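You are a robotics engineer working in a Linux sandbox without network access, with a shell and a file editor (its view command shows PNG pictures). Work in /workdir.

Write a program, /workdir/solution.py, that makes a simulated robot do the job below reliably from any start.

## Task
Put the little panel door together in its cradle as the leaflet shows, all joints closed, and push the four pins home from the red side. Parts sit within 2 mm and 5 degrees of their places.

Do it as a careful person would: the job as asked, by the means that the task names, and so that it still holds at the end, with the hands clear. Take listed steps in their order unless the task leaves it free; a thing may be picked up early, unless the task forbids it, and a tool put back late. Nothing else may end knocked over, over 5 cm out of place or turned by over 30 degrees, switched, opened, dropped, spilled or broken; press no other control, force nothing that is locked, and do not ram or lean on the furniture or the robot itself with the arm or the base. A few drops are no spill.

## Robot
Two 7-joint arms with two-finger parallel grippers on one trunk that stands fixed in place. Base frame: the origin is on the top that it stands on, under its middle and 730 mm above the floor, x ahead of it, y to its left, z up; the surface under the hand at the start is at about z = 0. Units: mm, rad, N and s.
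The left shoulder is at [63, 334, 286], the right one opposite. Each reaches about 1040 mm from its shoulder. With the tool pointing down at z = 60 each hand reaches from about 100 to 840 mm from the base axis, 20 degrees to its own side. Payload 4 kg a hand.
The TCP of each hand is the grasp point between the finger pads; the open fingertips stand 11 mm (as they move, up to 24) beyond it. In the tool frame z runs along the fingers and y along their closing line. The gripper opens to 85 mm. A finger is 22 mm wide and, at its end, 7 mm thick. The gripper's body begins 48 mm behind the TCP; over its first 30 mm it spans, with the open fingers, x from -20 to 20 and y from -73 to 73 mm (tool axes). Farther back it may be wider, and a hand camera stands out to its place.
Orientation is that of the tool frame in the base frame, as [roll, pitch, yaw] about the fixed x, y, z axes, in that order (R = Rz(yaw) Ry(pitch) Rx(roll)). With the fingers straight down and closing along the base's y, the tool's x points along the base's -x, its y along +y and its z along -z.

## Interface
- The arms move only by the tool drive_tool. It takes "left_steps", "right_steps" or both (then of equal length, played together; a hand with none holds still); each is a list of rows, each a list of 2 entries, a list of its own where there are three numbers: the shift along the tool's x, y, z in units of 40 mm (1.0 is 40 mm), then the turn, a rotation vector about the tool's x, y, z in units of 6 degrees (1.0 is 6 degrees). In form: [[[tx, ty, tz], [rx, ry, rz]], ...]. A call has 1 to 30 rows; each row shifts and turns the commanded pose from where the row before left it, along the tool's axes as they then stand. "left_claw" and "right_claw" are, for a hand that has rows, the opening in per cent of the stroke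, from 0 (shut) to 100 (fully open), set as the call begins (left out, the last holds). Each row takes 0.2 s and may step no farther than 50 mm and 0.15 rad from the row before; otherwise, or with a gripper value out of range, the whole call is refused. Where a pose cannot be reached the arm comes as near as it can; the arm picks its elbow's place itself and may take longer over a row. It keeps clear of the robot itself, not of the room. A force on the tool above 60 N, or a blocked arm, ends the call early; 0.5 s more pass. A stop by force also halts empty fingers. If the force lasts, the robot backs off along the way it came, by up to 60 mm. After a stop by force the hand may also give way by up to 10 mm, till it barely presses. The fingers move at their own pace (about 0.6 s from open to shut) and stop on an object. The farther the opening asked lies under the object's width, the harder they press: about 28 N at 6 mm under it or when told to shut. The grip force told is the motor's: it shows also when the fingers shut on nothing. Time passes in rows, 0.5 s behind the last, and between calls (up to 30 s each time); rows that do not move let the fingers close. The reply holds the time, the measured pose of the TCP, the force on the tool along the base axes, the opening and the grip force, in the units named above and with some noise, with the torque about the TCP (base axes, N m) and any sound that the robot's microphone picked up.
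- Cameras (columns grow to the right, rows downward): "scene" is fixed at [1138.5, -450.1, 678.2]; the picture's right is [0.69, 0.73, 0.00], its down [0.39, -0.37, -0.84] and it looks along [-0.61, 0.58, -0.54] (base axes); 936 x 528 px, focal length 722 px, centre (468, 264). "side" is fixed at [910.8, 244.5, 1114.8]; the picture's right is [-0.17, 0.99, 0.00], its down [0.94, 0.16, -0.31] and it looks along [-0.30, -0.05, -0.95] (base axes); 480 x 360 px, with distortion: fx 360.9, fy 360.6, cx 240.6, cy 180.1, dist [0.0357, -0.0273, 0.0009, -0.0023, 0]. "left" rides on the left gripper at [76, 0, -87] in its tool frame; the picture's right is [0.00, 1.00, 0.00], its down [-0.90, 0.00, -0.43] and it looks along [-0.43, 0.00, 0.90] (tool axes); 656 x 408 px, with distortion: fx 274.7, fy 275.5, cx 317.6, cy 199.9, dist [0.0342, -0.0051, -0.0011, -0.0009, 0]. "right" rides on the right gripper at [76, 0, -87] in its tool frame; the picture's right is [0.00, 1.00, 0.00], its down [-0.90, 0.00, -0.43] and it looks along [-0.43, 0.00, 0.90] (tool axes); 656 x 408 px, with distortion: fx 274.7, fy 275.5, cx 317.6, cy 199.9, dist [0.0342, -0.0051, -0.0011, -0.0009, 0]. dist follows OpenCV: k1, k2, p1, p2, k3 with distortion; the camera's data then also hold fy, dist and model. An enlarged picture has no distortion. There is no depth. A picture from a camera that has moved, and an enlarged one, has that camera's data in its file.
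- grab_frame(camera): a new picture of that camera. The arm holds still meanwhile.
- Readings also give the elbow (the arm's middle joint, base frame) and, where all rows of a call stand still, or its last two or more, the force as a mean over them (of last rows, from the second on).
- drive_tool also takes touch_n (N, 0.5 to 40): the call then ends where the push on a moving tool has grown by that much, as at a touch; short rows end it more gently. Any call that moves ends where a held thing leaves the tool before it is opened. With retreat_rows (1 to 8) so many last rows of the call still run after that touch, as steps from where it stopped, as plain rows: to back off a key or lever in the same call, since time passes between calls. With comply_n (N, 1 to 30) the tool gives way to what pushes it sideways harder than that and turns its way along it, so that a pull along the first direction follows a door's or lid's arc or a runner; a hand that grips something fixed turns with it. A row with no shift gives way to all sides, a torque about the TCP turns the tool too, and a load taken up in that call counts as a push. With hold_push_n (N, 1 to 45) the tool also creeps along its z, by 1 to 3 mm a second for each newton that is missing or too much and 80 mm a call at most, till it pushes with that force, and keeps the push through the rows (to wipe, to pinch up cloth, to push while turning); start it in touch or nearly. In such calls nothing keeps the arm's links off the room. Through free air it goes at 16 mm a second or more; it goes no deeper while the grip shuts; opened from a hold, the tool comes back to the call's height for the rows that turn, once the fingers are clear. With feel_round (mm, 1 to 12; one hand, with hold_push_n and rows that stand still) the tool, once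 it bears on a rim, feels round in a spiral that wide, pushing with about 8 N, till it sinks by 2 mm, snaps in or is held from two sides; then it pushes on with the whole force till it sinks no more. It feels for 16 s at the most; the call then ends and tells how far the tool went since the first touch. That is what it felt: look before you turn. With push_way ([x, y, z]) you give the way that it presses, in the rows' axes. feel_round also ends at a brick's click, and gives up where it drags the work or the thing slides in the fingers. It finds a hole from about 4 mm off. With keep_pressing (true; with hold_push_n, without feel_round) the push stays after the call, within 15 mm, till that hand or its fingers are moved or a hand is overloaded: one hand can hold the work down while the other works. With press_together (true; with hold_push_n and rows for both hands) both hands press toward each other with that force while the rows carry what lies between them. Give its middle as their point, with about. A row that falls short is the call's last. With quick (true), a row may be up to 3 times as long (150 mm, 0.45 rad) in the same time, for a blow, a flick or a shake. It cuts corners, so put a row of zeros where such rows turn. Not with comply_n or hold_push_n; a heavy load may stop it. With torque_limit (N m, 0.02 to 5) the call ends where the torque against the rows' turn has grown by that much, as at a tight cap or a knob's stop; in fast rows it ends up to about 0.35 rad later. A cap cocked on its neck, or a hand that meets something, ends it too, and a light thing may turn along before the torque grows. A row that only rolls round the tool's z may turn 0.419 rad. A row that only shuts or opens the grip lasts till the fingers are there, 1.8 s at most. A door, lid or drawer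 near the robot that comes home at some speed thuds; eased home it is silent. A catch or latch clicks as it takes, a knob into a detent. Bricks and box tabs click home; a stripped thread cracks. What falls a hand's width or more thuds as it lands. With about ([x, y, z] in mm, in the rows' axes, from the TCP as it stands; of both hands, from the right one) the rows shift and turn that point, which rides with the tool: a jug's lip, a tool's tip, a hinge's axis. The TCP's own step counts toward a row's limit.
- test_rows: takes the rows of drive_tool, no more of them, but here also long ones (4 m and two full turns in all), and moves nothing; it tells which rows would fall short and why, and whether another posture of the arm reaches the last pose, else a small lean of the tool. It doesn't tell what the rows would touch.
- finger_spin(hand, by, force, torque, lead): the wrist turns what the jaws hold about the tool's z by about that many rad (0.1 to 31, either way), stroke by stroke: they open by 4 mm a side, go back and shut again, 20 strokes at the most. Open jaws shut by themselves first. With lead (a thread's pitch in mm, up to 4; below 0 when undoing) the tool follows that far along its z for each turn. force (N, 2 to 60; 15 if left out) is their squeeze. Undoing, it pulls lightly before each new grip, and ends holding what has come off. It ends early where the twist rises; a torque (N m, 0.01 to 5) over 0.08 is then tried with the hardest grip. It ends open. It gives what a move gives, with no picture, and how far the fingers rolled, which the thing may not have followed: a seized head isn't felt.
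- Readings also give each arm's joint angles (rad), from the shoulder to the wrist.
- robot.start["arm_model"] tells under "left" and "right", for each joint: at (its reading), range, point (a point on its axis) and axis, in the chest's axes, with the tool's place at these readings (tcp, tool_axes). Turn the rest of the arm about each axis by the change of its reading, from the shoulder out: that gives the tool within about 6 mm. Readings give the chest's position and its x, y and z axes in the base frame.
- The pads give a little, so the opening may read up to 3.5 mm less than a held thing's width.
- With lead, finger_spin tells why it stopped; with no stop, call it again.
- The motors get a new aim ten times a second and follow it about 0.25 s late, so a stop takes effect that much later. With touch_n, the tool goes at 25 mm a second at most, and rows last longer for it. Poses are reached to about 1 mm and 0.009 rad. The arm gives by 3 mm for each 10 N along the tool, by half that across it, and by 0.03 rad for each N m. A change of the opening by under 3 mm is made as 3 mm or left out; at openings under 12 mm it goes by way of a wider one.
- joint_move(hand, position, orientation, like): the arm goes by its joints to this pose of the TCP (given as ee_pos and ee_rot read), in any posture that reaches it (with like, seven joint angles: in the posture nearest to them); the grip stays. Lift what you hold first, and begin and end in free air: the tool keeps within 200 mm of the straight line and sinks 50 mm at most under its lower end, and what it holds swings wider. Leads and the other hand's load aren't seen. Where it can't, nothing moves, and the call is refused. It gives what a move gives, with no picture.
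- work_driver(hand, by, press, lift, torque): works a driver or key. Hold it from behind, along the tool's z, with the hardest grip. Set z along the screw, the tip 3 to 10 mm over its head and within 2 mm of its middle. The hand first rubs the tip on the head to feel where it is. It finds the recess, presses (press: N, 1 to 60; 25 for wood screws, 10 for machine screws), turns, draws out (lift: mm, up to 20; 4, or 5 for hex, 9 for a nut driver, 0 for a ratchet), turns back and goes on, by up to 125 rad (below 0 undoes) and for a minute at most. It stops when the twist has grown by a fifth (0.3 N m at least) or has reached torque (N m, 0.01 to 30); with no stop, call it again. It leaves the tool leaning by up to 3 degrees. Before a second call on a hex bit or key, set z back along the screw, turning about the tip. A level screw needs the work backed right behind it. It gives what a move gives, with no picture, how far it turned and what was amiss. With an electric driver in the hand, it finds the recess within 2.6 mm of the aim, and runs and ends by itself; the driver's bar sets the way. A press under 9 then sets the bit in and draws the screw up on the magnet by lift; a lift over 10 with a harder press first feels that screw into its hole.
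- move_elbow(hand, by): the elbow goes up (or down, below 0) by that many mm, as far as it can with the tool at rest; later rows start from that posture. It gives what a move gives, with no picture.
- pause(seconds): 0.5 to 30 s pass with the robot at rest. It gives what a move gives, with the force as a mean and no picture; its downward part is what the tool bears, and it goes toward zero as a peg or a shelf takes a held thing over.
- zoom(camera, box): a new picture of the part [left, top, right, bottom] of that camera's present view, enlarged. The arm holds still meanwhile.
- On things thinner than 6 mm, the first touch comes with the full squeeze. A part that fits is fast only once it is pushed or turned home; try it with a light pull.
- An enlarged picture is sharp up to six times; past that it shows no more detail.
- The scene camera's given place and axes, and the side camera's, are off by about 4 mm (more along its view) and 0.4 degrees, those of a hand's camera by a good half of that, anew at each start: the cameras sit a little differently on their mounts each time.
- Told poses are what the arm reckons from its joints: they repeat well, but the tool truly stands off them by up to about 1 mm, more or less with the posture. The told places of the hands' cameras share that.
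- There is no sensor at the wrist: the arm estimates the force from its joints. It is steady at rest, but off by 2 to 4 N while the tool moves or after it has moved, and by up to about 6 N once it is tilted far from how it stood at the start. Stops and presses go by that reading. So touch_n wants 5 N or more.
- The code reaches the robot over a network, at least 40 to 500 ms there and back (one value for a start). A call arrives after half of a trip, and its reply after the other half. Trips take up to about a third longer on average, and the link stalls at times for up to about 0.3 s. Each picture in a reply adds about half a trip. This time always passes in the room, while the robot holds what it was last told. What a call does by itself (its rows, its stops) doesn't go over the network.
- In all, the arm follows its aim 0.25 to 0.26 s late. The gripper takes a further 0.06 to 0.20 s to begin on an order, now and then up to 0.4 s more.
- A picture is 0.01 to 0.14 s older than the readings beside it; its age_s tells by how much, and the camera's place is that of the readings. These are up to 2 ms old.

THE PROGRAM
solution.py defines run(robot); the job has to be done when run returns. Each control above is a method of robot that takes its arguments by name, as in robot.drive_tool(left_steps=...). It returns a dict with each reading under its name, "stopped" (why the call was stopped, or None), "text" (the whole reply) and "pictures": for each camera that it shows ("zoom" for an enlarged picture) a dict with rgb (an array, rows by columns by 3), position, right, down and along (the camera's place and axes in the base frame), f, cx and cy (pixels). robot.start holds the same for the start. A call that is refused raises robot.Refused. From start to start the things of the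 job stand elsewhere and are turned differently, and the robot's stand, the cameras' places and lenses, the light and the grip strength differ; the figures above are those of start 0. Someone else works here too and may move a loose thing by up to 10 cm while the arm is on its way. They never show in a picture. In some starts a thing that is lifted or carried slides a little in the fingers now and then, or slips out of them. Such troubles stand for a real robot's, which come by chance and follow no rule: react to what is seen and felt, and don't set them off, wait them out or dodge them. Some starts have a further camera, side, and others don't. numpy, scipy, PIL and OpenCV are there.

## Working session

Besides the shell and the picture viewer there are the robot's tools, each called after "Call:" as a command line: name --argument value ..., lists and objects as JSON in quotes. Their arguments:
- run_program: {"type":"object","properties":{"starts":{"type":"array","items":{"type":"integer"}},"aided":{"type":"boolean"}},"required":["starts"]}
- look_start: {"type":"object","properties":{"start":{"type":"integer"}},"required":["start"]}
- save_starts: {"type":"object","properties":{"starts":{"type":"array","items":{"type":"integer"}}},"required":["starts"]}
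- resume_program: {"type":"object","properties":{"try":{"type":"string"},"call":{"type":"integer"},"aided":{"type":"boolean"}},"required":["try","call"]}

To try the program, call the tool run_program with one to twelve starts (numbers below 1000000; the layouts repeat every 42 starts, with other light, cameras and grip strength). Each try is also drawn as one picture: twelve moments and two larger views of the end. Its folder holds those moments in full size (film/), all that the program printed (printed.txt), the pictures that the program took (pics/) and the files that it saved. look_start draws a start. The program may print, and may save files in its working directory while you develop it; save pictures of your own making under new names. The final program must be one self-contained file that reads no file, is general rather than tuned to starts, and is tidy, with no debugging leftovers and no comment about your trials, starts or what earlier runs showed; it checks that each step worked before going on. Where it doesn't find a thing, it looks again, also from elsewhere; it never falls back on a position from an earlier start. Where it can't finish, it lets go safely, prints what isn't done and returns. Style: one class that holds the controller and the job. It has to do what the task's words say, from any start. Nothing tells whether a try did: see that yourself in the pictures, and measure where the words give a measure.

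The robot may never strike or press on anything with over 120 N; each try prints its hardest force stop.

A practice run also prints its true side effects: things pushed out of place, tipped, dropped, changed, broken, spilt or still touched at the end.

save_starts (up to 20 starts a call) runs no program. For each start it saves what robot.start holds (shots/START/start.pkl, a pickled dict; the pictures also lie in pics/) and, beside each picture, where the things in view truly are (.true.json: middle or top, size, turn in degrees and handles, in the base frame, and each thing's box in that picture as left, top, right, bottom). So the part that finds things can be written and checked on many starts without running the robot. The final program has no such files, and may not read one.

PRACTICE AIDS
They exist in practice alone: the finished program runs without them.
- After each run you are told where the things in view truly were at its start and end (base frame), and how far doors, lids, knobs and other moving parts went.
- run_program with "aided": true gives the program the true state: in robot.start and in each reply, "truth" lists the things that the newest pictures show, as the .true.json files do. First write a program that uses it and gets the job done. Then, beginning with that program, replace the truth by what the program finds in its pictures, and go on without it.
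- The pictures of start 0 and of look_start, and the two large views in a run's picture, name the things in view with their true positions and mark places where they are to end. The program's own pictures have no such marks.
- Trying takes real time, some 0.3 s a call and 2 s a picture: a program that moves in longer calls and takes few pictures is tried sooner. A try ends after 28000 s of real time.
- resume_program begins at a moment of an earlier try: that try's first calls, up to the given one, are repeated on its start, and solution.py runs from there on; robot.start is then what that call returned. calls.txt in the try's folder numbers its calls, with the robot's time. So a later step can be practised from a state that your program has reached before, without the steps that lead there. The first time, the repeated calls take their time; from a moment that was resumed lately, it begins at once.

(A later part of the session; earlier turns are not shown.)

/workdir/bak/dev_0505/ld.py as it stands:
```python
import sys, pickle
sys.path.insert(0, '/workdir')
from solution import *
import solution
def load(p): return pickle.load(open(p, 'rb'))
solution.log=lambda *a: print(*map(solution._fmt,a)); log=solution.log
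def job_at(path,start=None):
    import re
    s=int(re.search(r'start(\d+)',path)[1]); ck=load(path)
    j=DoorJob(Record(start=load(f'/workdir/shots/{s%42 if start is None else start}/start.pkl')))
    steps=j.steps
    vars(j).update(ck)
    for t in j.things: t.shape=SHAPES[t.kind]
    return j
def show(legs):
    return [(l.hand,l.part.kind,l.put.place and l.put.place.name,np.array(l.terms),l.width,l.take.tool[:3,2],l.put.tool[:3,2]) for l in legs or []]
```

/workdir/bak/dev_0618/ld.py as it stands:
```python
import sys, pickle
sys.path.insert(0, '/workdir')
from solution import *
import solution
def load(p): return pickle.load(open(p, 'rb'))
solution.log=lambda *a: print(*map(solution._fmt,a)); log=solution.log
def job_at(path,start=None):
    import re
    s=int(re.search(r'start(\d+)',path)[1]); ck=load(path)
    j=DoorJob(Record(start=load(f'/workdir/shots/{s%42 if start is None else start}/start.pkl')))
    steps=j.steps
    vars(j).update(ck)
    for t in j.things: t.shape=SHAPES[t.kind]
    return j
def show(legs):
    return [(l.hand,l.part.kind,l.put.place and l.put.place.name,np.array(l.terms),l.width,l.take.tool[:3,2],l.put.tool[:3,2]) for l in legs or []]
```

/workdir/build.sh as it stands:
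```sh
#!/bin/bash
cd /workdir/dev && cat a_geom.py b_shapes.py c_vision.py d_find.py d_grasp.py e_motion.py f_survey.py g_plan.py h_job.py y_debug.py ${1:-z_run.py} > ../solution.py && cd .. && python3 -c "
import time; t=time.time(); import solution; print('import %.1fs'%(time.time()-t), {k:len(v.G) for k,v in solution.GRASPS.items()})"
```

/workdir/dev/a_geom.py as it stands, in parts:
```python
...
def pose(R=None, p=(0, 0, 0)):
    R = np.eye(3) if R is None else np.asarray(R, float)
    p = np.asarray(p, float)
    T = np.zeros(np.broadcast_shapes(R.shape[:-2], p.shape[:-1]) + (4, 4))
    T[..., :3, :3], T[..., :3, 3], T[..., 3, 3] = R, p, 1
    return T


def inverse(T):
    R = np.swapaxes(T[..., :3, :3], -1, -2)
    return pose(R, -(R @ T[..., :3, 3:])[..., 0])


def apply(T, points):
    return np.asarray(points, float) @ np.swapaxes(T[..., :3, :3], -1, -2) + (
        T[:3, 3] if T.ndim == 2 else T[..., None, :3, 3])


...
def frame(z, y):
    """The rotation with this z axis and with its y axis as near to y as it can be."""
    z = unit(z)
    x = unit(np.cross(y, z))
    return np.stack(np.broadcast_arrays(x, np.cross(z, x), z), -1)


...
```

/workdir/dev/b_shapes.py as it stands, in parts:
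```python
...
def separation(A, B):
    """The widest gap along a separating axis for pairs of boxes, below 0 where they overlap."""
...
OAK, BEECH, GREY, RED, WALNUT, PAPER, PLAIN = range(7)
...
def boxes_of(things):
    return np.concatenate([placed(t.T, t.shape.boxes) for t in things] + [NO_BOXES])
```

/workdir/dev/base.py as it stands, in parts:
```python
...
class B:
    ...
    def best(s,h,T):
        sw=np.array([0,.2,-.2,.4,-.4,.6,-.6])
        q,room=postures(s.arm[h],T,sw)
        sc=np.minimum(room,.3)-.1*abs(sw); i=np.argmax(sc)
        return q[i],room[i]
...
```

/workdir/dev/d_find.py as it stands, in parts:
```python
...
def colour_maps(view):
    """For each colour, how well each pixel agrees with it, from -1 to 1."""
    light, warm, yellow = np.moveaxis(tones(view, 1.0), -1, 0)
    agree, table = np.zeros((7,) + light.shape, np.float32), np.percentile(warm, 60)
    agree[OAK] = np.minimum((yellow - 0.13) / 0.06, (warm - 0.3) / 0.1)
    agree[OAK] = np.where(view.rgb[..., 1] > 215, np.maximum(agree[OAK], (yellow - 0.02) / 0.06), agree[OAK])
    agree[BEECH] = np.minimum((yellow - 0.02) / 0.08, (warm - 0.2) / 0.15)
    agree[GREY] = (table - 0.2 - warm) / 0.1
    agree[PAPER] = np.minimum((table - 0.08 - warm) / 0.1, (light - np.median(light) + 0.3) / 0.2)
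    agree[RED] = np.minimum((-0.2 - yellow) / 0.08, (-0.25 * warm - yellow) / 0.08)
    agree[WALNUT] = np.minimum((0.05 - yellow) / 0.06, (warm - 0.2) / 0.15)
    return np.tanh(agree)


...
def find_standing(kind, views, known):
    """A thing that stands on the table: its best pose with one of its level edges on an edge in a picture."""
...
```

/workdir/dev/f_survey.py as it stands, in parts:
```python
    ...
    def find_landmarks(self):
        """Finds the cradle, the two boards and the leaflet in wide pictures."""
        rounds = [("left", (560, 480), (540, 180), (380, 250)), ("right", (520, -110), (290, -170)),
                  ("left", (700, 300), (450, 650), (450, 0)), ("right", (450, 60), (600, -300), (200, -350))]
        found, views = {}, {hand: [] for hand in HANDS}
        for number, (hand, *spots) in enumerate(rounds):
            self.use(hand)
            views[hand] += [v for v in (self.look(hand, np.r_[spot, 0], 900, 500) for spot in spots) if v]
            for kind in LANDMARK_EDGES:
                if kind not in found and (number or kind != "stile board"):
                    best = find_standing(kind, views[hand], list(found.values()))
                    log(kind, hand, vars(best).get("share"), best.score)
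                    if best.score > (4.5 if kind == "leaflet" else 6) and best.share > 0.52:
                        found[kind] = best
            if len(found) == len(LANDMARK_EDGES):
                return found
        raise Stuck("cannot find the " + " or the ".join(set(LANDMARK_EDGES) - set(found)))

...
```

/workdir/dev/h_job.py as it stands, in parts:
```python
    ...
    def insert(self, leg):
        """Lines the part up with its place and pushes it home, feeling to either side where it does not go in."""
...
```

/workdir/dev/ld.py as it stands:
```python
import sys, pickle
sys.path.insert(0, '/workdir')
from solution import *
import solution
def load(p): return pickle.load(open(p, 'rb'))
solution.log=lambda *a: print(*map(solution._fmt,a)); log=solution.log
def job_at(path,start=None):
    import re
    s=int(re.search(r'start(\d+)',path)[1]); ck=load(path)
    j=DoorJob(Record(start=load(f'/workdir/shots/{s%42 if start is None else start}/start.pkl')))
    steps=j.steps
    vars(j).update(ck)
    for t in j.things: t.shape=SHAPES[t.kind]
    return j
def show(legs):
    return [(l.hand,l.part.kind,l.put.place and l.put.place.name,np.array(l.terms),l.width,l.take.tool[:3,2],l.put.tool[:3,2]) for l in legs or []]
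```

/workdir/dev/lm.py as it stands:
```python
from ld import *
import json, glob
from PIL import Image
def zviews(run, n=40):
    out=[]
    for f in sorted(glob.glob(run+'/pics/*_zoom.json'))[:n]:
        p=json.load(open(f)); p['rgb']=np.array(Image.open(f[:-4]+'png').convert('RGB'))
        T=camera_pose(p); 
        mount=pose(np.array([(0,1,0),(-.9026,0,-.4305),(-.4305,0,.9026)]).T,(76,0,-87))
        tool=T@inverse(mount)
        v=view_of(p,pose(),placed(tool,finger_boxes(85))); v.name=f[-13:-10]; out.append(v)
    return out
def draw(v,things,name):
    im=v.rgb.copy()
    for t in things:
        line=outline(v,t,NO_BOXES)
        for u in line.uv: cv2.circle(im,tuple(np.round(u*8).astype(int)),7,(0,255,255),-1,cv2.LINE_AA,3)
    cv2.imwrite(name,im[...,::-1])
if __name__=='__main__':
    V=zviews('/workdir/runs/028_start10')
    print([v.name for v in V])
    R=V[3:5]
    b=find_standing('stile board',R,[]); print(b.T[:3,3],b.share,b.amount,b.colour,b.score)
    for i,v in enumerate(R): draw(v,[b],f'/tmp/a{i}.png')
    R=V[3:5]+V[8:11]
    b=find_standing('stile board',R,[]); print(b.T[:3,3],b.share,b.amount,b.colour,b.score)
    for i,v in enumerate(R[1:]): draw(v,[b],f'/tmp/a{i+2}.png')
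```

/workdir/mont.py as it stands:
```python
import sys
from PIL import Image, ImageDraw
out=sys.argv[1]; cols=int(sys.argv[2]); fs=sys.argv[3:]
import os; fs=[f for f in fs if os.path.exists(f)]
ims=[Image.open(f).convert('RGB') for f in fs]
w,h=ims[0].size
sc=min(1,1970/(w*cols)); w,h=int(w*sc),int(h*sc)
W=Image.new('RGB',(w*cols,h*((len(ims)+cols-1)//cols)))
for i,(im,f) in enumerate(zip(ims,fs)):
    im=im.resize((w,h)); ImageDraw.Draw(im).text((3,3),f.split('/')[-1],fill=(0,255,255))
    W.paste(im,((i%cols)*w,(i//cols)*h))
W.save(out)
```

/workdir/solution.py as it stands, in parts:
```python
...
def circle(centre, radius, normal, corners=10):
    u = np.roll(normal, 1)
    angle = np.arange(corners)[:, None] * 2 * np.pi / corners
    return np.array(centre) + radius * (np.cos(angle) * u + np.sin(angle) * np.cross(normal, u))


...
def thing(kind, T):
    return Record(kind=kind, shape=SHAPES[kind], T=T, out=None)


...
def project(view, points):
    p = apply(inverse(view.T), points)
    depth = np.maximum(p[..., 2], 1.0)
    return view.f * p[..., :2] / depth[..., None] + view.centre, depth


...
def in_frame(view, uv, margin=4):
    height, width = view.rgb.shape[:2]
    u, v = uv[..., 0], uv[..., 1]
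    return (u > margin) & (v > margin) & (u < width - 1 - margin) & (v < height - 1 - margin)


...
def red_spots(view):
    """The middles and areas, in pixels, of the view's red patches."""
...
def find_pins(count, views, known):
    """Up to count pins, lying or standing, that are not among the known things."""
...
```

View /tmp/m.png

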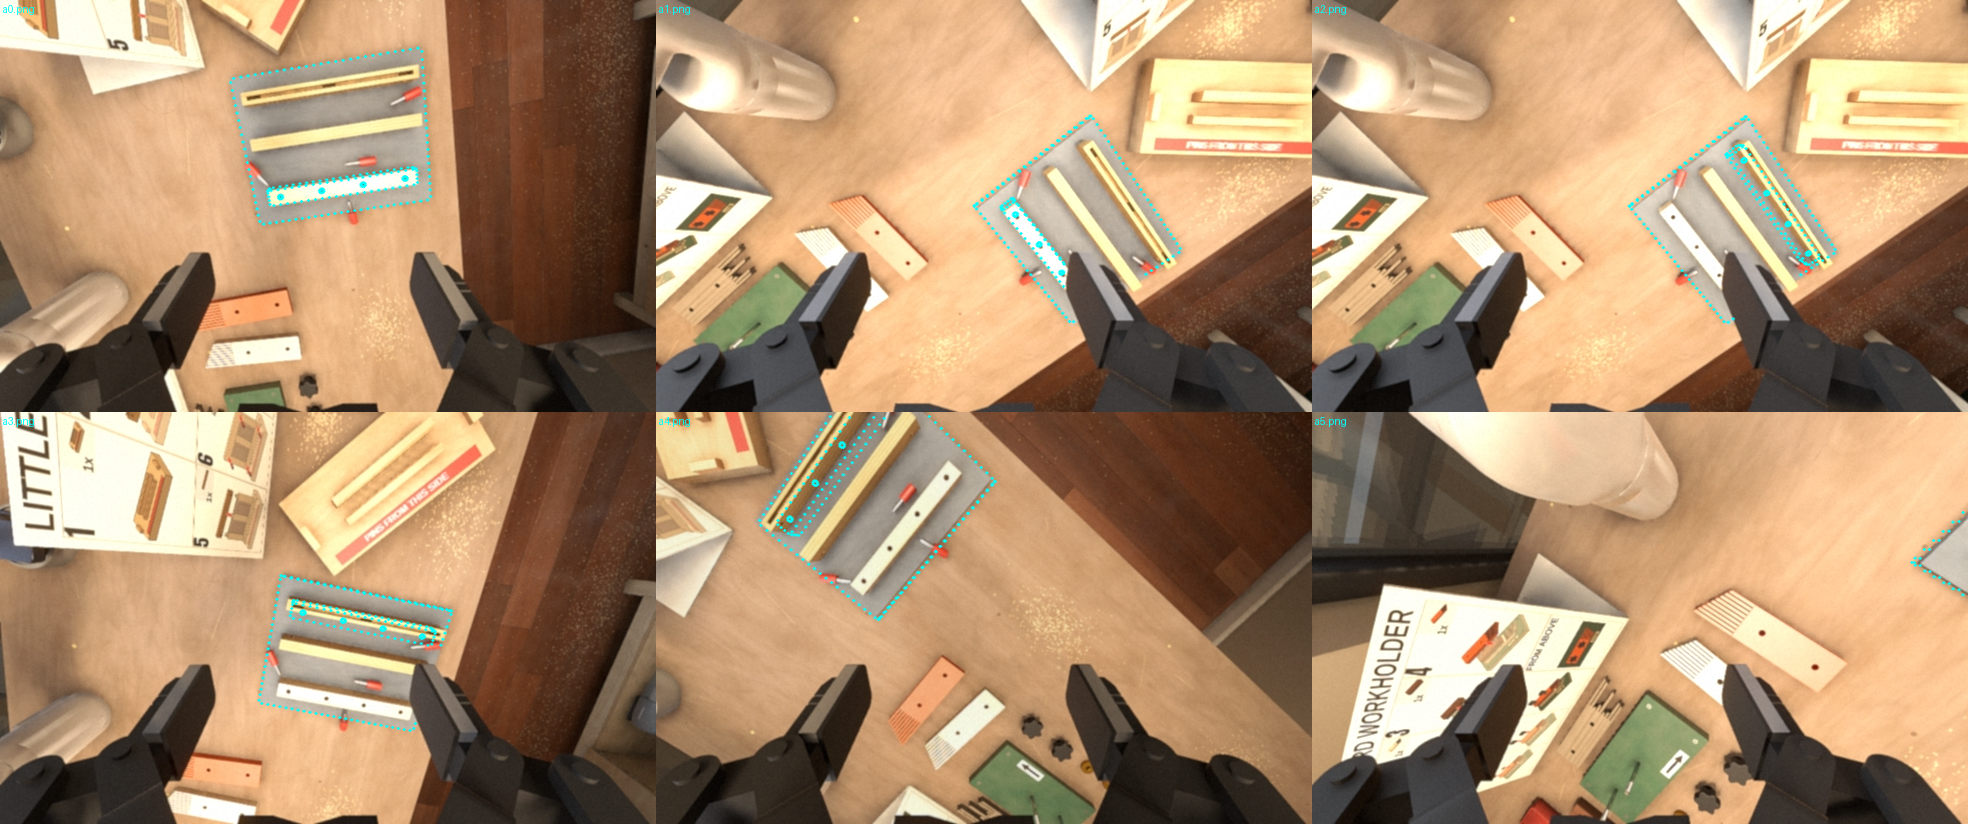

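```bash
cd /workdir && python3 - <<'E'
import re
s=open('dev/d_find.py').read()
s=s.replace("""    agree[BEECH] = np.minimum((yellow - 0.02) / 0.08, (warm - 0.2) / 0.15)
""","""    agree[BEECH] = np.maximum(np.minimum((yellow - 0.02) / 0.08, (warm - 0.2) / 0.15), (view.rgb[..., 1] - 235.0) / 15)
""")
open('dev/d_find.py','w').write(s)
E
./build.sh && cat > dev/lm2.py <<'E'
from lm import *
import sys
for run in sys.argv[1:]:
    V=zviews(run,5); L,R=V[:3],V[3:5]
    found={}; row=[]
    for kind,views in (('cradle',L),('leaflet',L),('rail board',L),('stile board',R)):
        found[kind]=b=find_standing(kind,views,list(found.values())); 
        row.append('%s %.2f/%.2f/%.1f'%(kind[:5],b.share,b.colour,b.score))
    row.append('| false')
    for kind,views in (('cradle',L),('leaflet',L),('rail board',L),('stile board',R)):
        b=find_standing(kind,views,list(found.values())); 
        row.append('%.2f/%.1f'%(vars(b).get('share',0),b.score))
    b=find_standing('rail board',R,[found['cradle'],found['leaflet']]); row.append('| rail-on-stile %.2f/%.1f'%(vars(b).get('share',0),b.score))
    b=find_standing('stile board',L,[found['cradle'],found['leaflet'],found['stile board']]); row.append('stile-on-rail %.2f/%.1f'%(vars(b).get('share',0),b.score))
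    print(run.split('/')[-1],*row,flush=True)
E
cd dev && (python3 lm2.py ../runs/028_start{10,11,12,13,14,15,16,17} > /tmp/l1.txt & python3 lm2.py ../runs/028_start{22,5,7,8} ../runs/018_start{2,3,4,6} > /tmp/l2.txt; wait; cat /tmp/l1.txt /tmp/l2.txt)
```

```text
import 1.6s {'stile': 752, 'end rail': 1092, 'centre rail': 546, 'panel': 104, 'pin': 712}
028_start10 cradl 0.80/0.69/16.1 leafl 0.53/0.59/7.2 rail  0.67/0.35/9.2 stile 0.63/0.51/6.4 | false 0.00/-inf 0.00/-inf 0.00/-inf 0.00/-inf | rail-on-stile 0.28/0.4 stile-on-rail 0.41/1.4
028_start11 cradl 0.82/0.59/16.9 leafl 0.64/0.26/8.1 rail  0.68/0.62/10.8 stile 0.73/0.42/7.7 | false 0.00/-inf 0.00/-inf 0.00/-inf 0.00/-inf | rail-on-stile 0.35/1.7 stile-on-rail 0.49/3.0
028_start12 cradl 0.78/0.66/10.3 leafl 0.68/0.51/11.9 rail  0.72/0.16/9.5 stile 0.77/0.48/9.0 | false 0.00/-inf 0.00/-inf 0.00/-inf 0.00/-inf | rail-on-stile 0.31/0.7 stile-on-rail 0.39/-0.2
028_start13 cradl 0.80/0.27/12.6 leafl 0.60/0.47/8.5 rail  0.67/0.30/9.0 stile 0.69/0.33/6.3 | false 0.00/-inf 0.00/-inf 0.00/-inf 0.00/-inf | rail-on-stile 0.38/0.4 stile-on-rail 0.49/1.5
028_start14 cradl 0.77/0.59/15.0 leafl 0.61/0.31/8.0 rail  0.65/0.79/8.7 stile 0.81/0.61/9.5 | false 0.00/-inf 0.00/-inf 0.00/-inf 0.00/-inf | rail-on-stile 0.34/0.1 stile-on-rail 0.00/-inf
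028_start15 cradl 0.71/0.54/13.0 leafl 0.67/0.45/10.0 rail  0.58/0.38/7.3 stile 0.71/0.24/6.3 | false 0.00/-inf 0.00/-inf 0.00/-inf 0.00/-inf | rail-on-stile 0.41/0.9 stile-on-rail 0.41/1.3
028_start16 cradl 0.84/0.37/15.7 leafl 0.72/0.36/9.6 rail  0.72/0.34/10.6 stile 0.80/0.40/8.8 | false 0.00/-inf 0.00/-inf 0.00/-inf 0.00/-inf | rail-on-stile 0.40/1.2 stile-on-rail 0.49/2.8
028_start17 cradl 0.75/0.33/12.0 leafl 0.53/0.36/5.8 rail  0.67/0.28/8.8 stile 0.75/0.51/8.5 | false 0.00/-inf 0.00/-inf 0.00/-inf 0.00/-inf | rail-on-stile 0.34/0.6 stile-on-rail 0.42/1.5
028_start22 cradl 0.74/0.67/14.4 leafl 0.55/0.36/6.0 rail  0.69/0.37/10.5 stile 0.80/0.39/8.5 | false 0.00/-inf 0.00/-inf 0.00/-inf 0.00/-inf | rail-on-stile 0.79/11.1 stile-on-rail 0.45/2.7
028_start5 cradl 0.81/0.57/16.1 leafl 0.62/0.64/9.0 rail  0.79/0.64/15.2 stile 0.69/0.42/7.1 | false 0.00/-inf 0.00/-inf 0.00/-inf 0.00/-inf | rail-on-stile 0.30/0.7 stile-on-rail 0.55/5.9
028_start7 cradl 0.80/0.47/14.0 leafl 0.68/0.23/8.6 rail  0.71/0.58/11.8 stile 0.81/0.44/9.4 | false 0.00/-inf 0.00/-inf 0.00/-inf 0.00/-inf | rail-on-stile 0.70/5.7 stile-on-rail 0.44/2.6
028_start8 cradl 0.82/0.42/13.4 leafl 0.70/0.17/9.9 rail  0.70/0.31/9.6 stile 0.79/0.46/9.7 | false 0.00/-inf 0.00/-inf 0.00/-inf 0.00/-inf | rail-on-stile 0.34/0.7 stile-on-rail 0.47/2.3
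018_start2 cradl 0.76/0.51/10.6 leafl 0.62/0.42/8.9 rail  0.65/0.38/9.3 stile 0.80/0.39/8.8 | false 0.00/-inf 0.00/-inf 0.00/-inf 0.00/-inf | rail-on-stile 0.41/1.2 stile-on-rail 0.46/1.9
018_start3 cradl 0.78/0.62/15.3 leafl 0.63/0.25/7.6 rail  0.70/0.56/11.9 stile 0.77/0.38/8.2 | false 0.00/-inf 0.00/-inf 0.00/-inf 0.00/-inf | rail-on-stile 0.33/1.1 stile-on-rail 0.43/2.4
018_start4 cradl 0.82/0.17/13.7 leafl 0.73/0.35/10.9 rail  0.75/0.26/10.6 stile 0.78/0.28/7.7 | false 0.00/-inf 0.00/-inf 0.00/-inf 0.00/-inf | rail-on-stile 0.37/0.6 stile-on-rail 0.49/2.8
018_start6 cradl 0.79/0.40/13.7 leafl 0.69/0.36/10.1 rail  0.74/0.11/7.2 stile 0.78/0.21/7.3 | false 0.00/-inf 0.00/-inf 0.00/-inf 0.00/-inf | rail-on-stile 0.36/0.9 stile-on-rail 0.52/4.1
```

```bash
cd /workdir && python3 - <<'E'
s=open('dev/f_survey.py').read()
s=s.replace("""if kind not in found and (number or kind != "stile board"):""","""if kind not in found and (kind != "stile board" or number and "rail board" in found):""")
s=s.replace("""if best.score > (4.5 if kind == "leaflet" else 6) and best.share > 0.52:""","""if best.score > 4 and best.share > 0.45:""")
open('dev/f_survey.py','w').write(s)
E
./build.sh; cat > dev/pn.py <<'E'
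from ld import *
import sys
views,things,spot=load(sys.argv[1]); P=np.array(eval(sys.argv[2]),float)
known=[thing(k,T) for k,T in things]
for i,v in enumerate(views):
    uv=project(v,P)[0]; m,a=red_spots(v)
    d=np.linalg.norm(m-uv,axis=1) if len(m) else np.array([999]); 
    print(i,uv,in_frame(v,uv),d.min(),a[d.argmin()] if len(m) else 0)
    im=v.rgb.copy(); cv2.circle(im,tuple(uv.astype(int)),30,(0,255,255),1); cv2.imwrite(f'/tmp/a{i}.png',im[...,::-1])
import solution
oj=solution.judge
def j2(part,*a):
    r=oj(part,*a); print('  try',part.T[:3,3],part.T[:3,2],'%.2f %.0f %.2f'%(part.share,part.amount,part.colour)); return r
solution.judge=j2
print([(p.T[:3,3],p.share) for p in find_pins(1,views,known)])
E
cd dev && python3 pn.py ../runs/028_start11/search_056.pkl "(336,-59,7)" | tail -50; cd ..; python3 mont.py /tmp/m.png 3 /tmp/a[0-8].png
```

```text
import 1.8s {'stile': 752, 'end rail': 1092, 'centre rail': 546, 'panel': 104, 'pin': 712}
0 [ 20.7  -52.55] False 502.5501980252013 337
1 [ 80.1  114.61] True 12.611808146187387 622
2 [176.13 260.79] True 9.389657386867546 295
3 [ 33.86 275.96] True 14.074785905552908 496
4 [-199.31 -304.29] False 708.6592332252213 36
5 [161.78 342.56] True 16.401803445054025 14
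6 [282.27 102.08] True 14.849319914866106 676
7 [365.29  96.34] True 15.013833353320932 791
8 [288.46  19.9 ] True 9.041394644958306 419
  try [335.95 -59.71   7.92] [ 0.31  0.95 -0.02] 0.75 131 0.57
  try [335.94 -59.69   7.93] [ 0.31  0.95 -0.01] 0.74 131 0.57
  try [340.39 -35.64   5.73] [-0.03 -0.99  0.15] 0.46 83 0.87
  try [340.47 -36.93   4.9 ] [-0.17 -0.98  0.1 ] 0.63 81 0.73
  try [343.24 -60.12  14.54] [0.62 0.73 0.28] 0.45 140 0.13
  try [342.12 -60.51  14.63] [0.58 0.77 0.28] 0.47 142 0.18
  try [348.92 -38.28  10.53] [-0.56 -0.83 -0.08] 0.51 127 0.48
  try [348.45 -38.41   9.45] [-0.56 -0.82 -0.1 ] 0.51 124 0.47
  try [339.64 -62.46   7.32] [ 0.    0.99 -0.13] 0.40 145 0.40
  try [338.58 -61.12   7.11] [ 0.11  0.99 -0.08] 0.49 132 0.46
  try [341.43 -60.01  13.07] [0.55 0.81 0.2 ] 0.46 142 0.26
  try [339.42 -60.98  12.47] [0.49 0.85 0.2 ] 0.52 141 0.36
  try [337.14 -60.93  10.4 ] [ 0.28  0.96 -0.04] 0.64 140 0.54
  try [336.03 -59.76   8.18] [ 0.3   0.95 -0.03] 0.75 131 0.57
  try [352.11 -39.47  14.57] [-0.62 -0.77 -0.16] 0.45 134 0.40
  try [349.58 -38.84  13.34] [-0.6  -0.77 -0.21] 0.48 129 0.51
  try [360.14 -49.36  13.12] [-0.93 -0.28 -0.24] 0.33 145 0.01
  try [358.6  -48.57  14.33] [-0.94 -0.23 -0.25] 0.35 144 0.17
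  try [354.79 -62.71  16.37] [-0.44  0.87 -0.24] 0.29 155 0.18
  try [353.78 -61.86  15.65] [-0.44  0.86 -0.25] 0.28 147 0.23
  try [529.03 -22.2   54.89] [-0.04 -0.   -1.  ] 0.34 75 0.35
  try [528.97 -21.74  53.88] [-0.04  0.01 -1.  ] 0.35 74 0.36
  try [510.19 -27.92  45.37] [1.   0.02 0.02] 0.27 74 -0.12
  try [510.03 -27.71  45.26] [1.   0.02 0.  ] 0.26 73 -0.12
  try [534.33 -27.74  45.23] [-1.    0.07 -0.04] 0.28 80 -0.12
  try [534.25 -28.01  45.34] [-1.    0.09 -0.04] 0.28 81 -0.12
  try [529.55 -18.9   29.75] [-0.04 -0.06  1.  ] 0.53 53 0.52
  try [529.01 -15.77  27.18] [-0.02  0.01  1.  ] 0.80 49 0.81
[]
```

View /tmp/m.png

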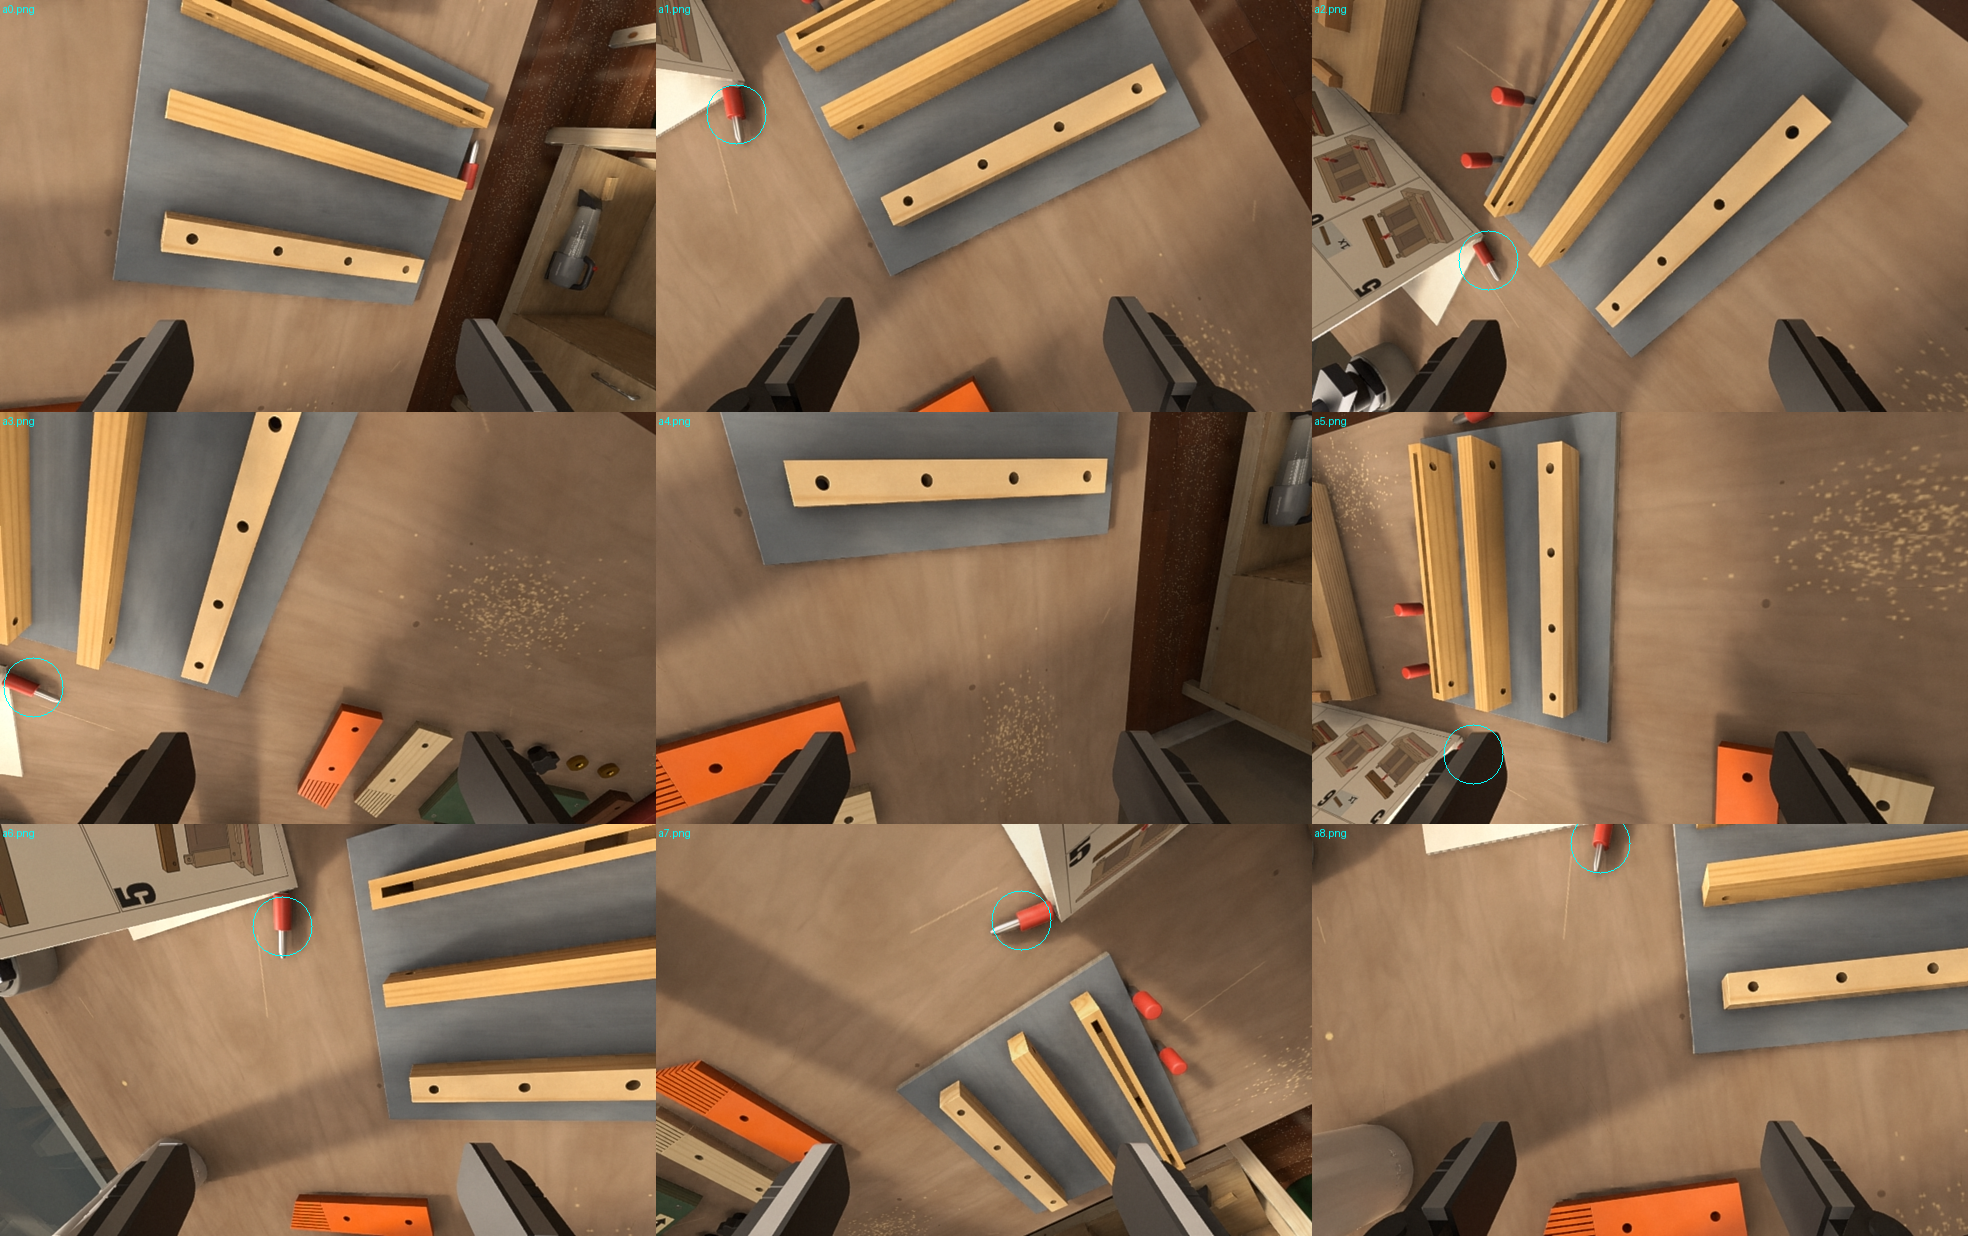

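```bash
cd /workdir/dev && cat > /tmp/t.py <<'E'
import sys; sys.path.insert(0,'/workdir/dev')
from lm import *
views,things,spot=load('../runs/028_start11/search_056.pkl')
known=[thing(k,T) for k,T in things]
lf=[t for t in known if t.kind=='leaflet'][0]
pin=thing('pin',pose(frame((0.31,0.95,0),Z),(336,-59.7,7.9)))
print(lf.T[:3,3],np.degrees(np.arctan2(lf.T[1,0],lf.T[0,0])))
print([separation(boxes_of([pin])[:1],b[None]) for b in boxes_of([lf])], apply(inverse(lf.T),apply(pin.T,[26*Z,-26*Z])))
for t in json.load(open('/workdir/shots/11/pics/000_scene.true.json')): 
    if 'leaf' in t['name'] or 'instr' in t['name']: print(t)
for i,k in enumerate((1,2,6,7)): draw(views[k],[lf,pin],f'/tmp/a{i}.png')
E
python3 /tmp/t.py; cd ..; python3 mont.py /tmp/m.png 2 /tmp/a[0-3].png
```

```text
[260.67 172.88   0.03] 88.97896074753538
[array([-4.12]), array([-1.51]), array([114.84])] [[-206.35  -87.11    7.5 ]
 [-256.06  -71.86    7.48]]Traceback (most recent call last):
  File "/tmp/t.py", line 10, in <module>
    if 'leaf' in t['name'] or 'instr' in t['name']: print(t)
                 ~^^^^^^^^
TypeError: string indices must be integers, not 'str'
```

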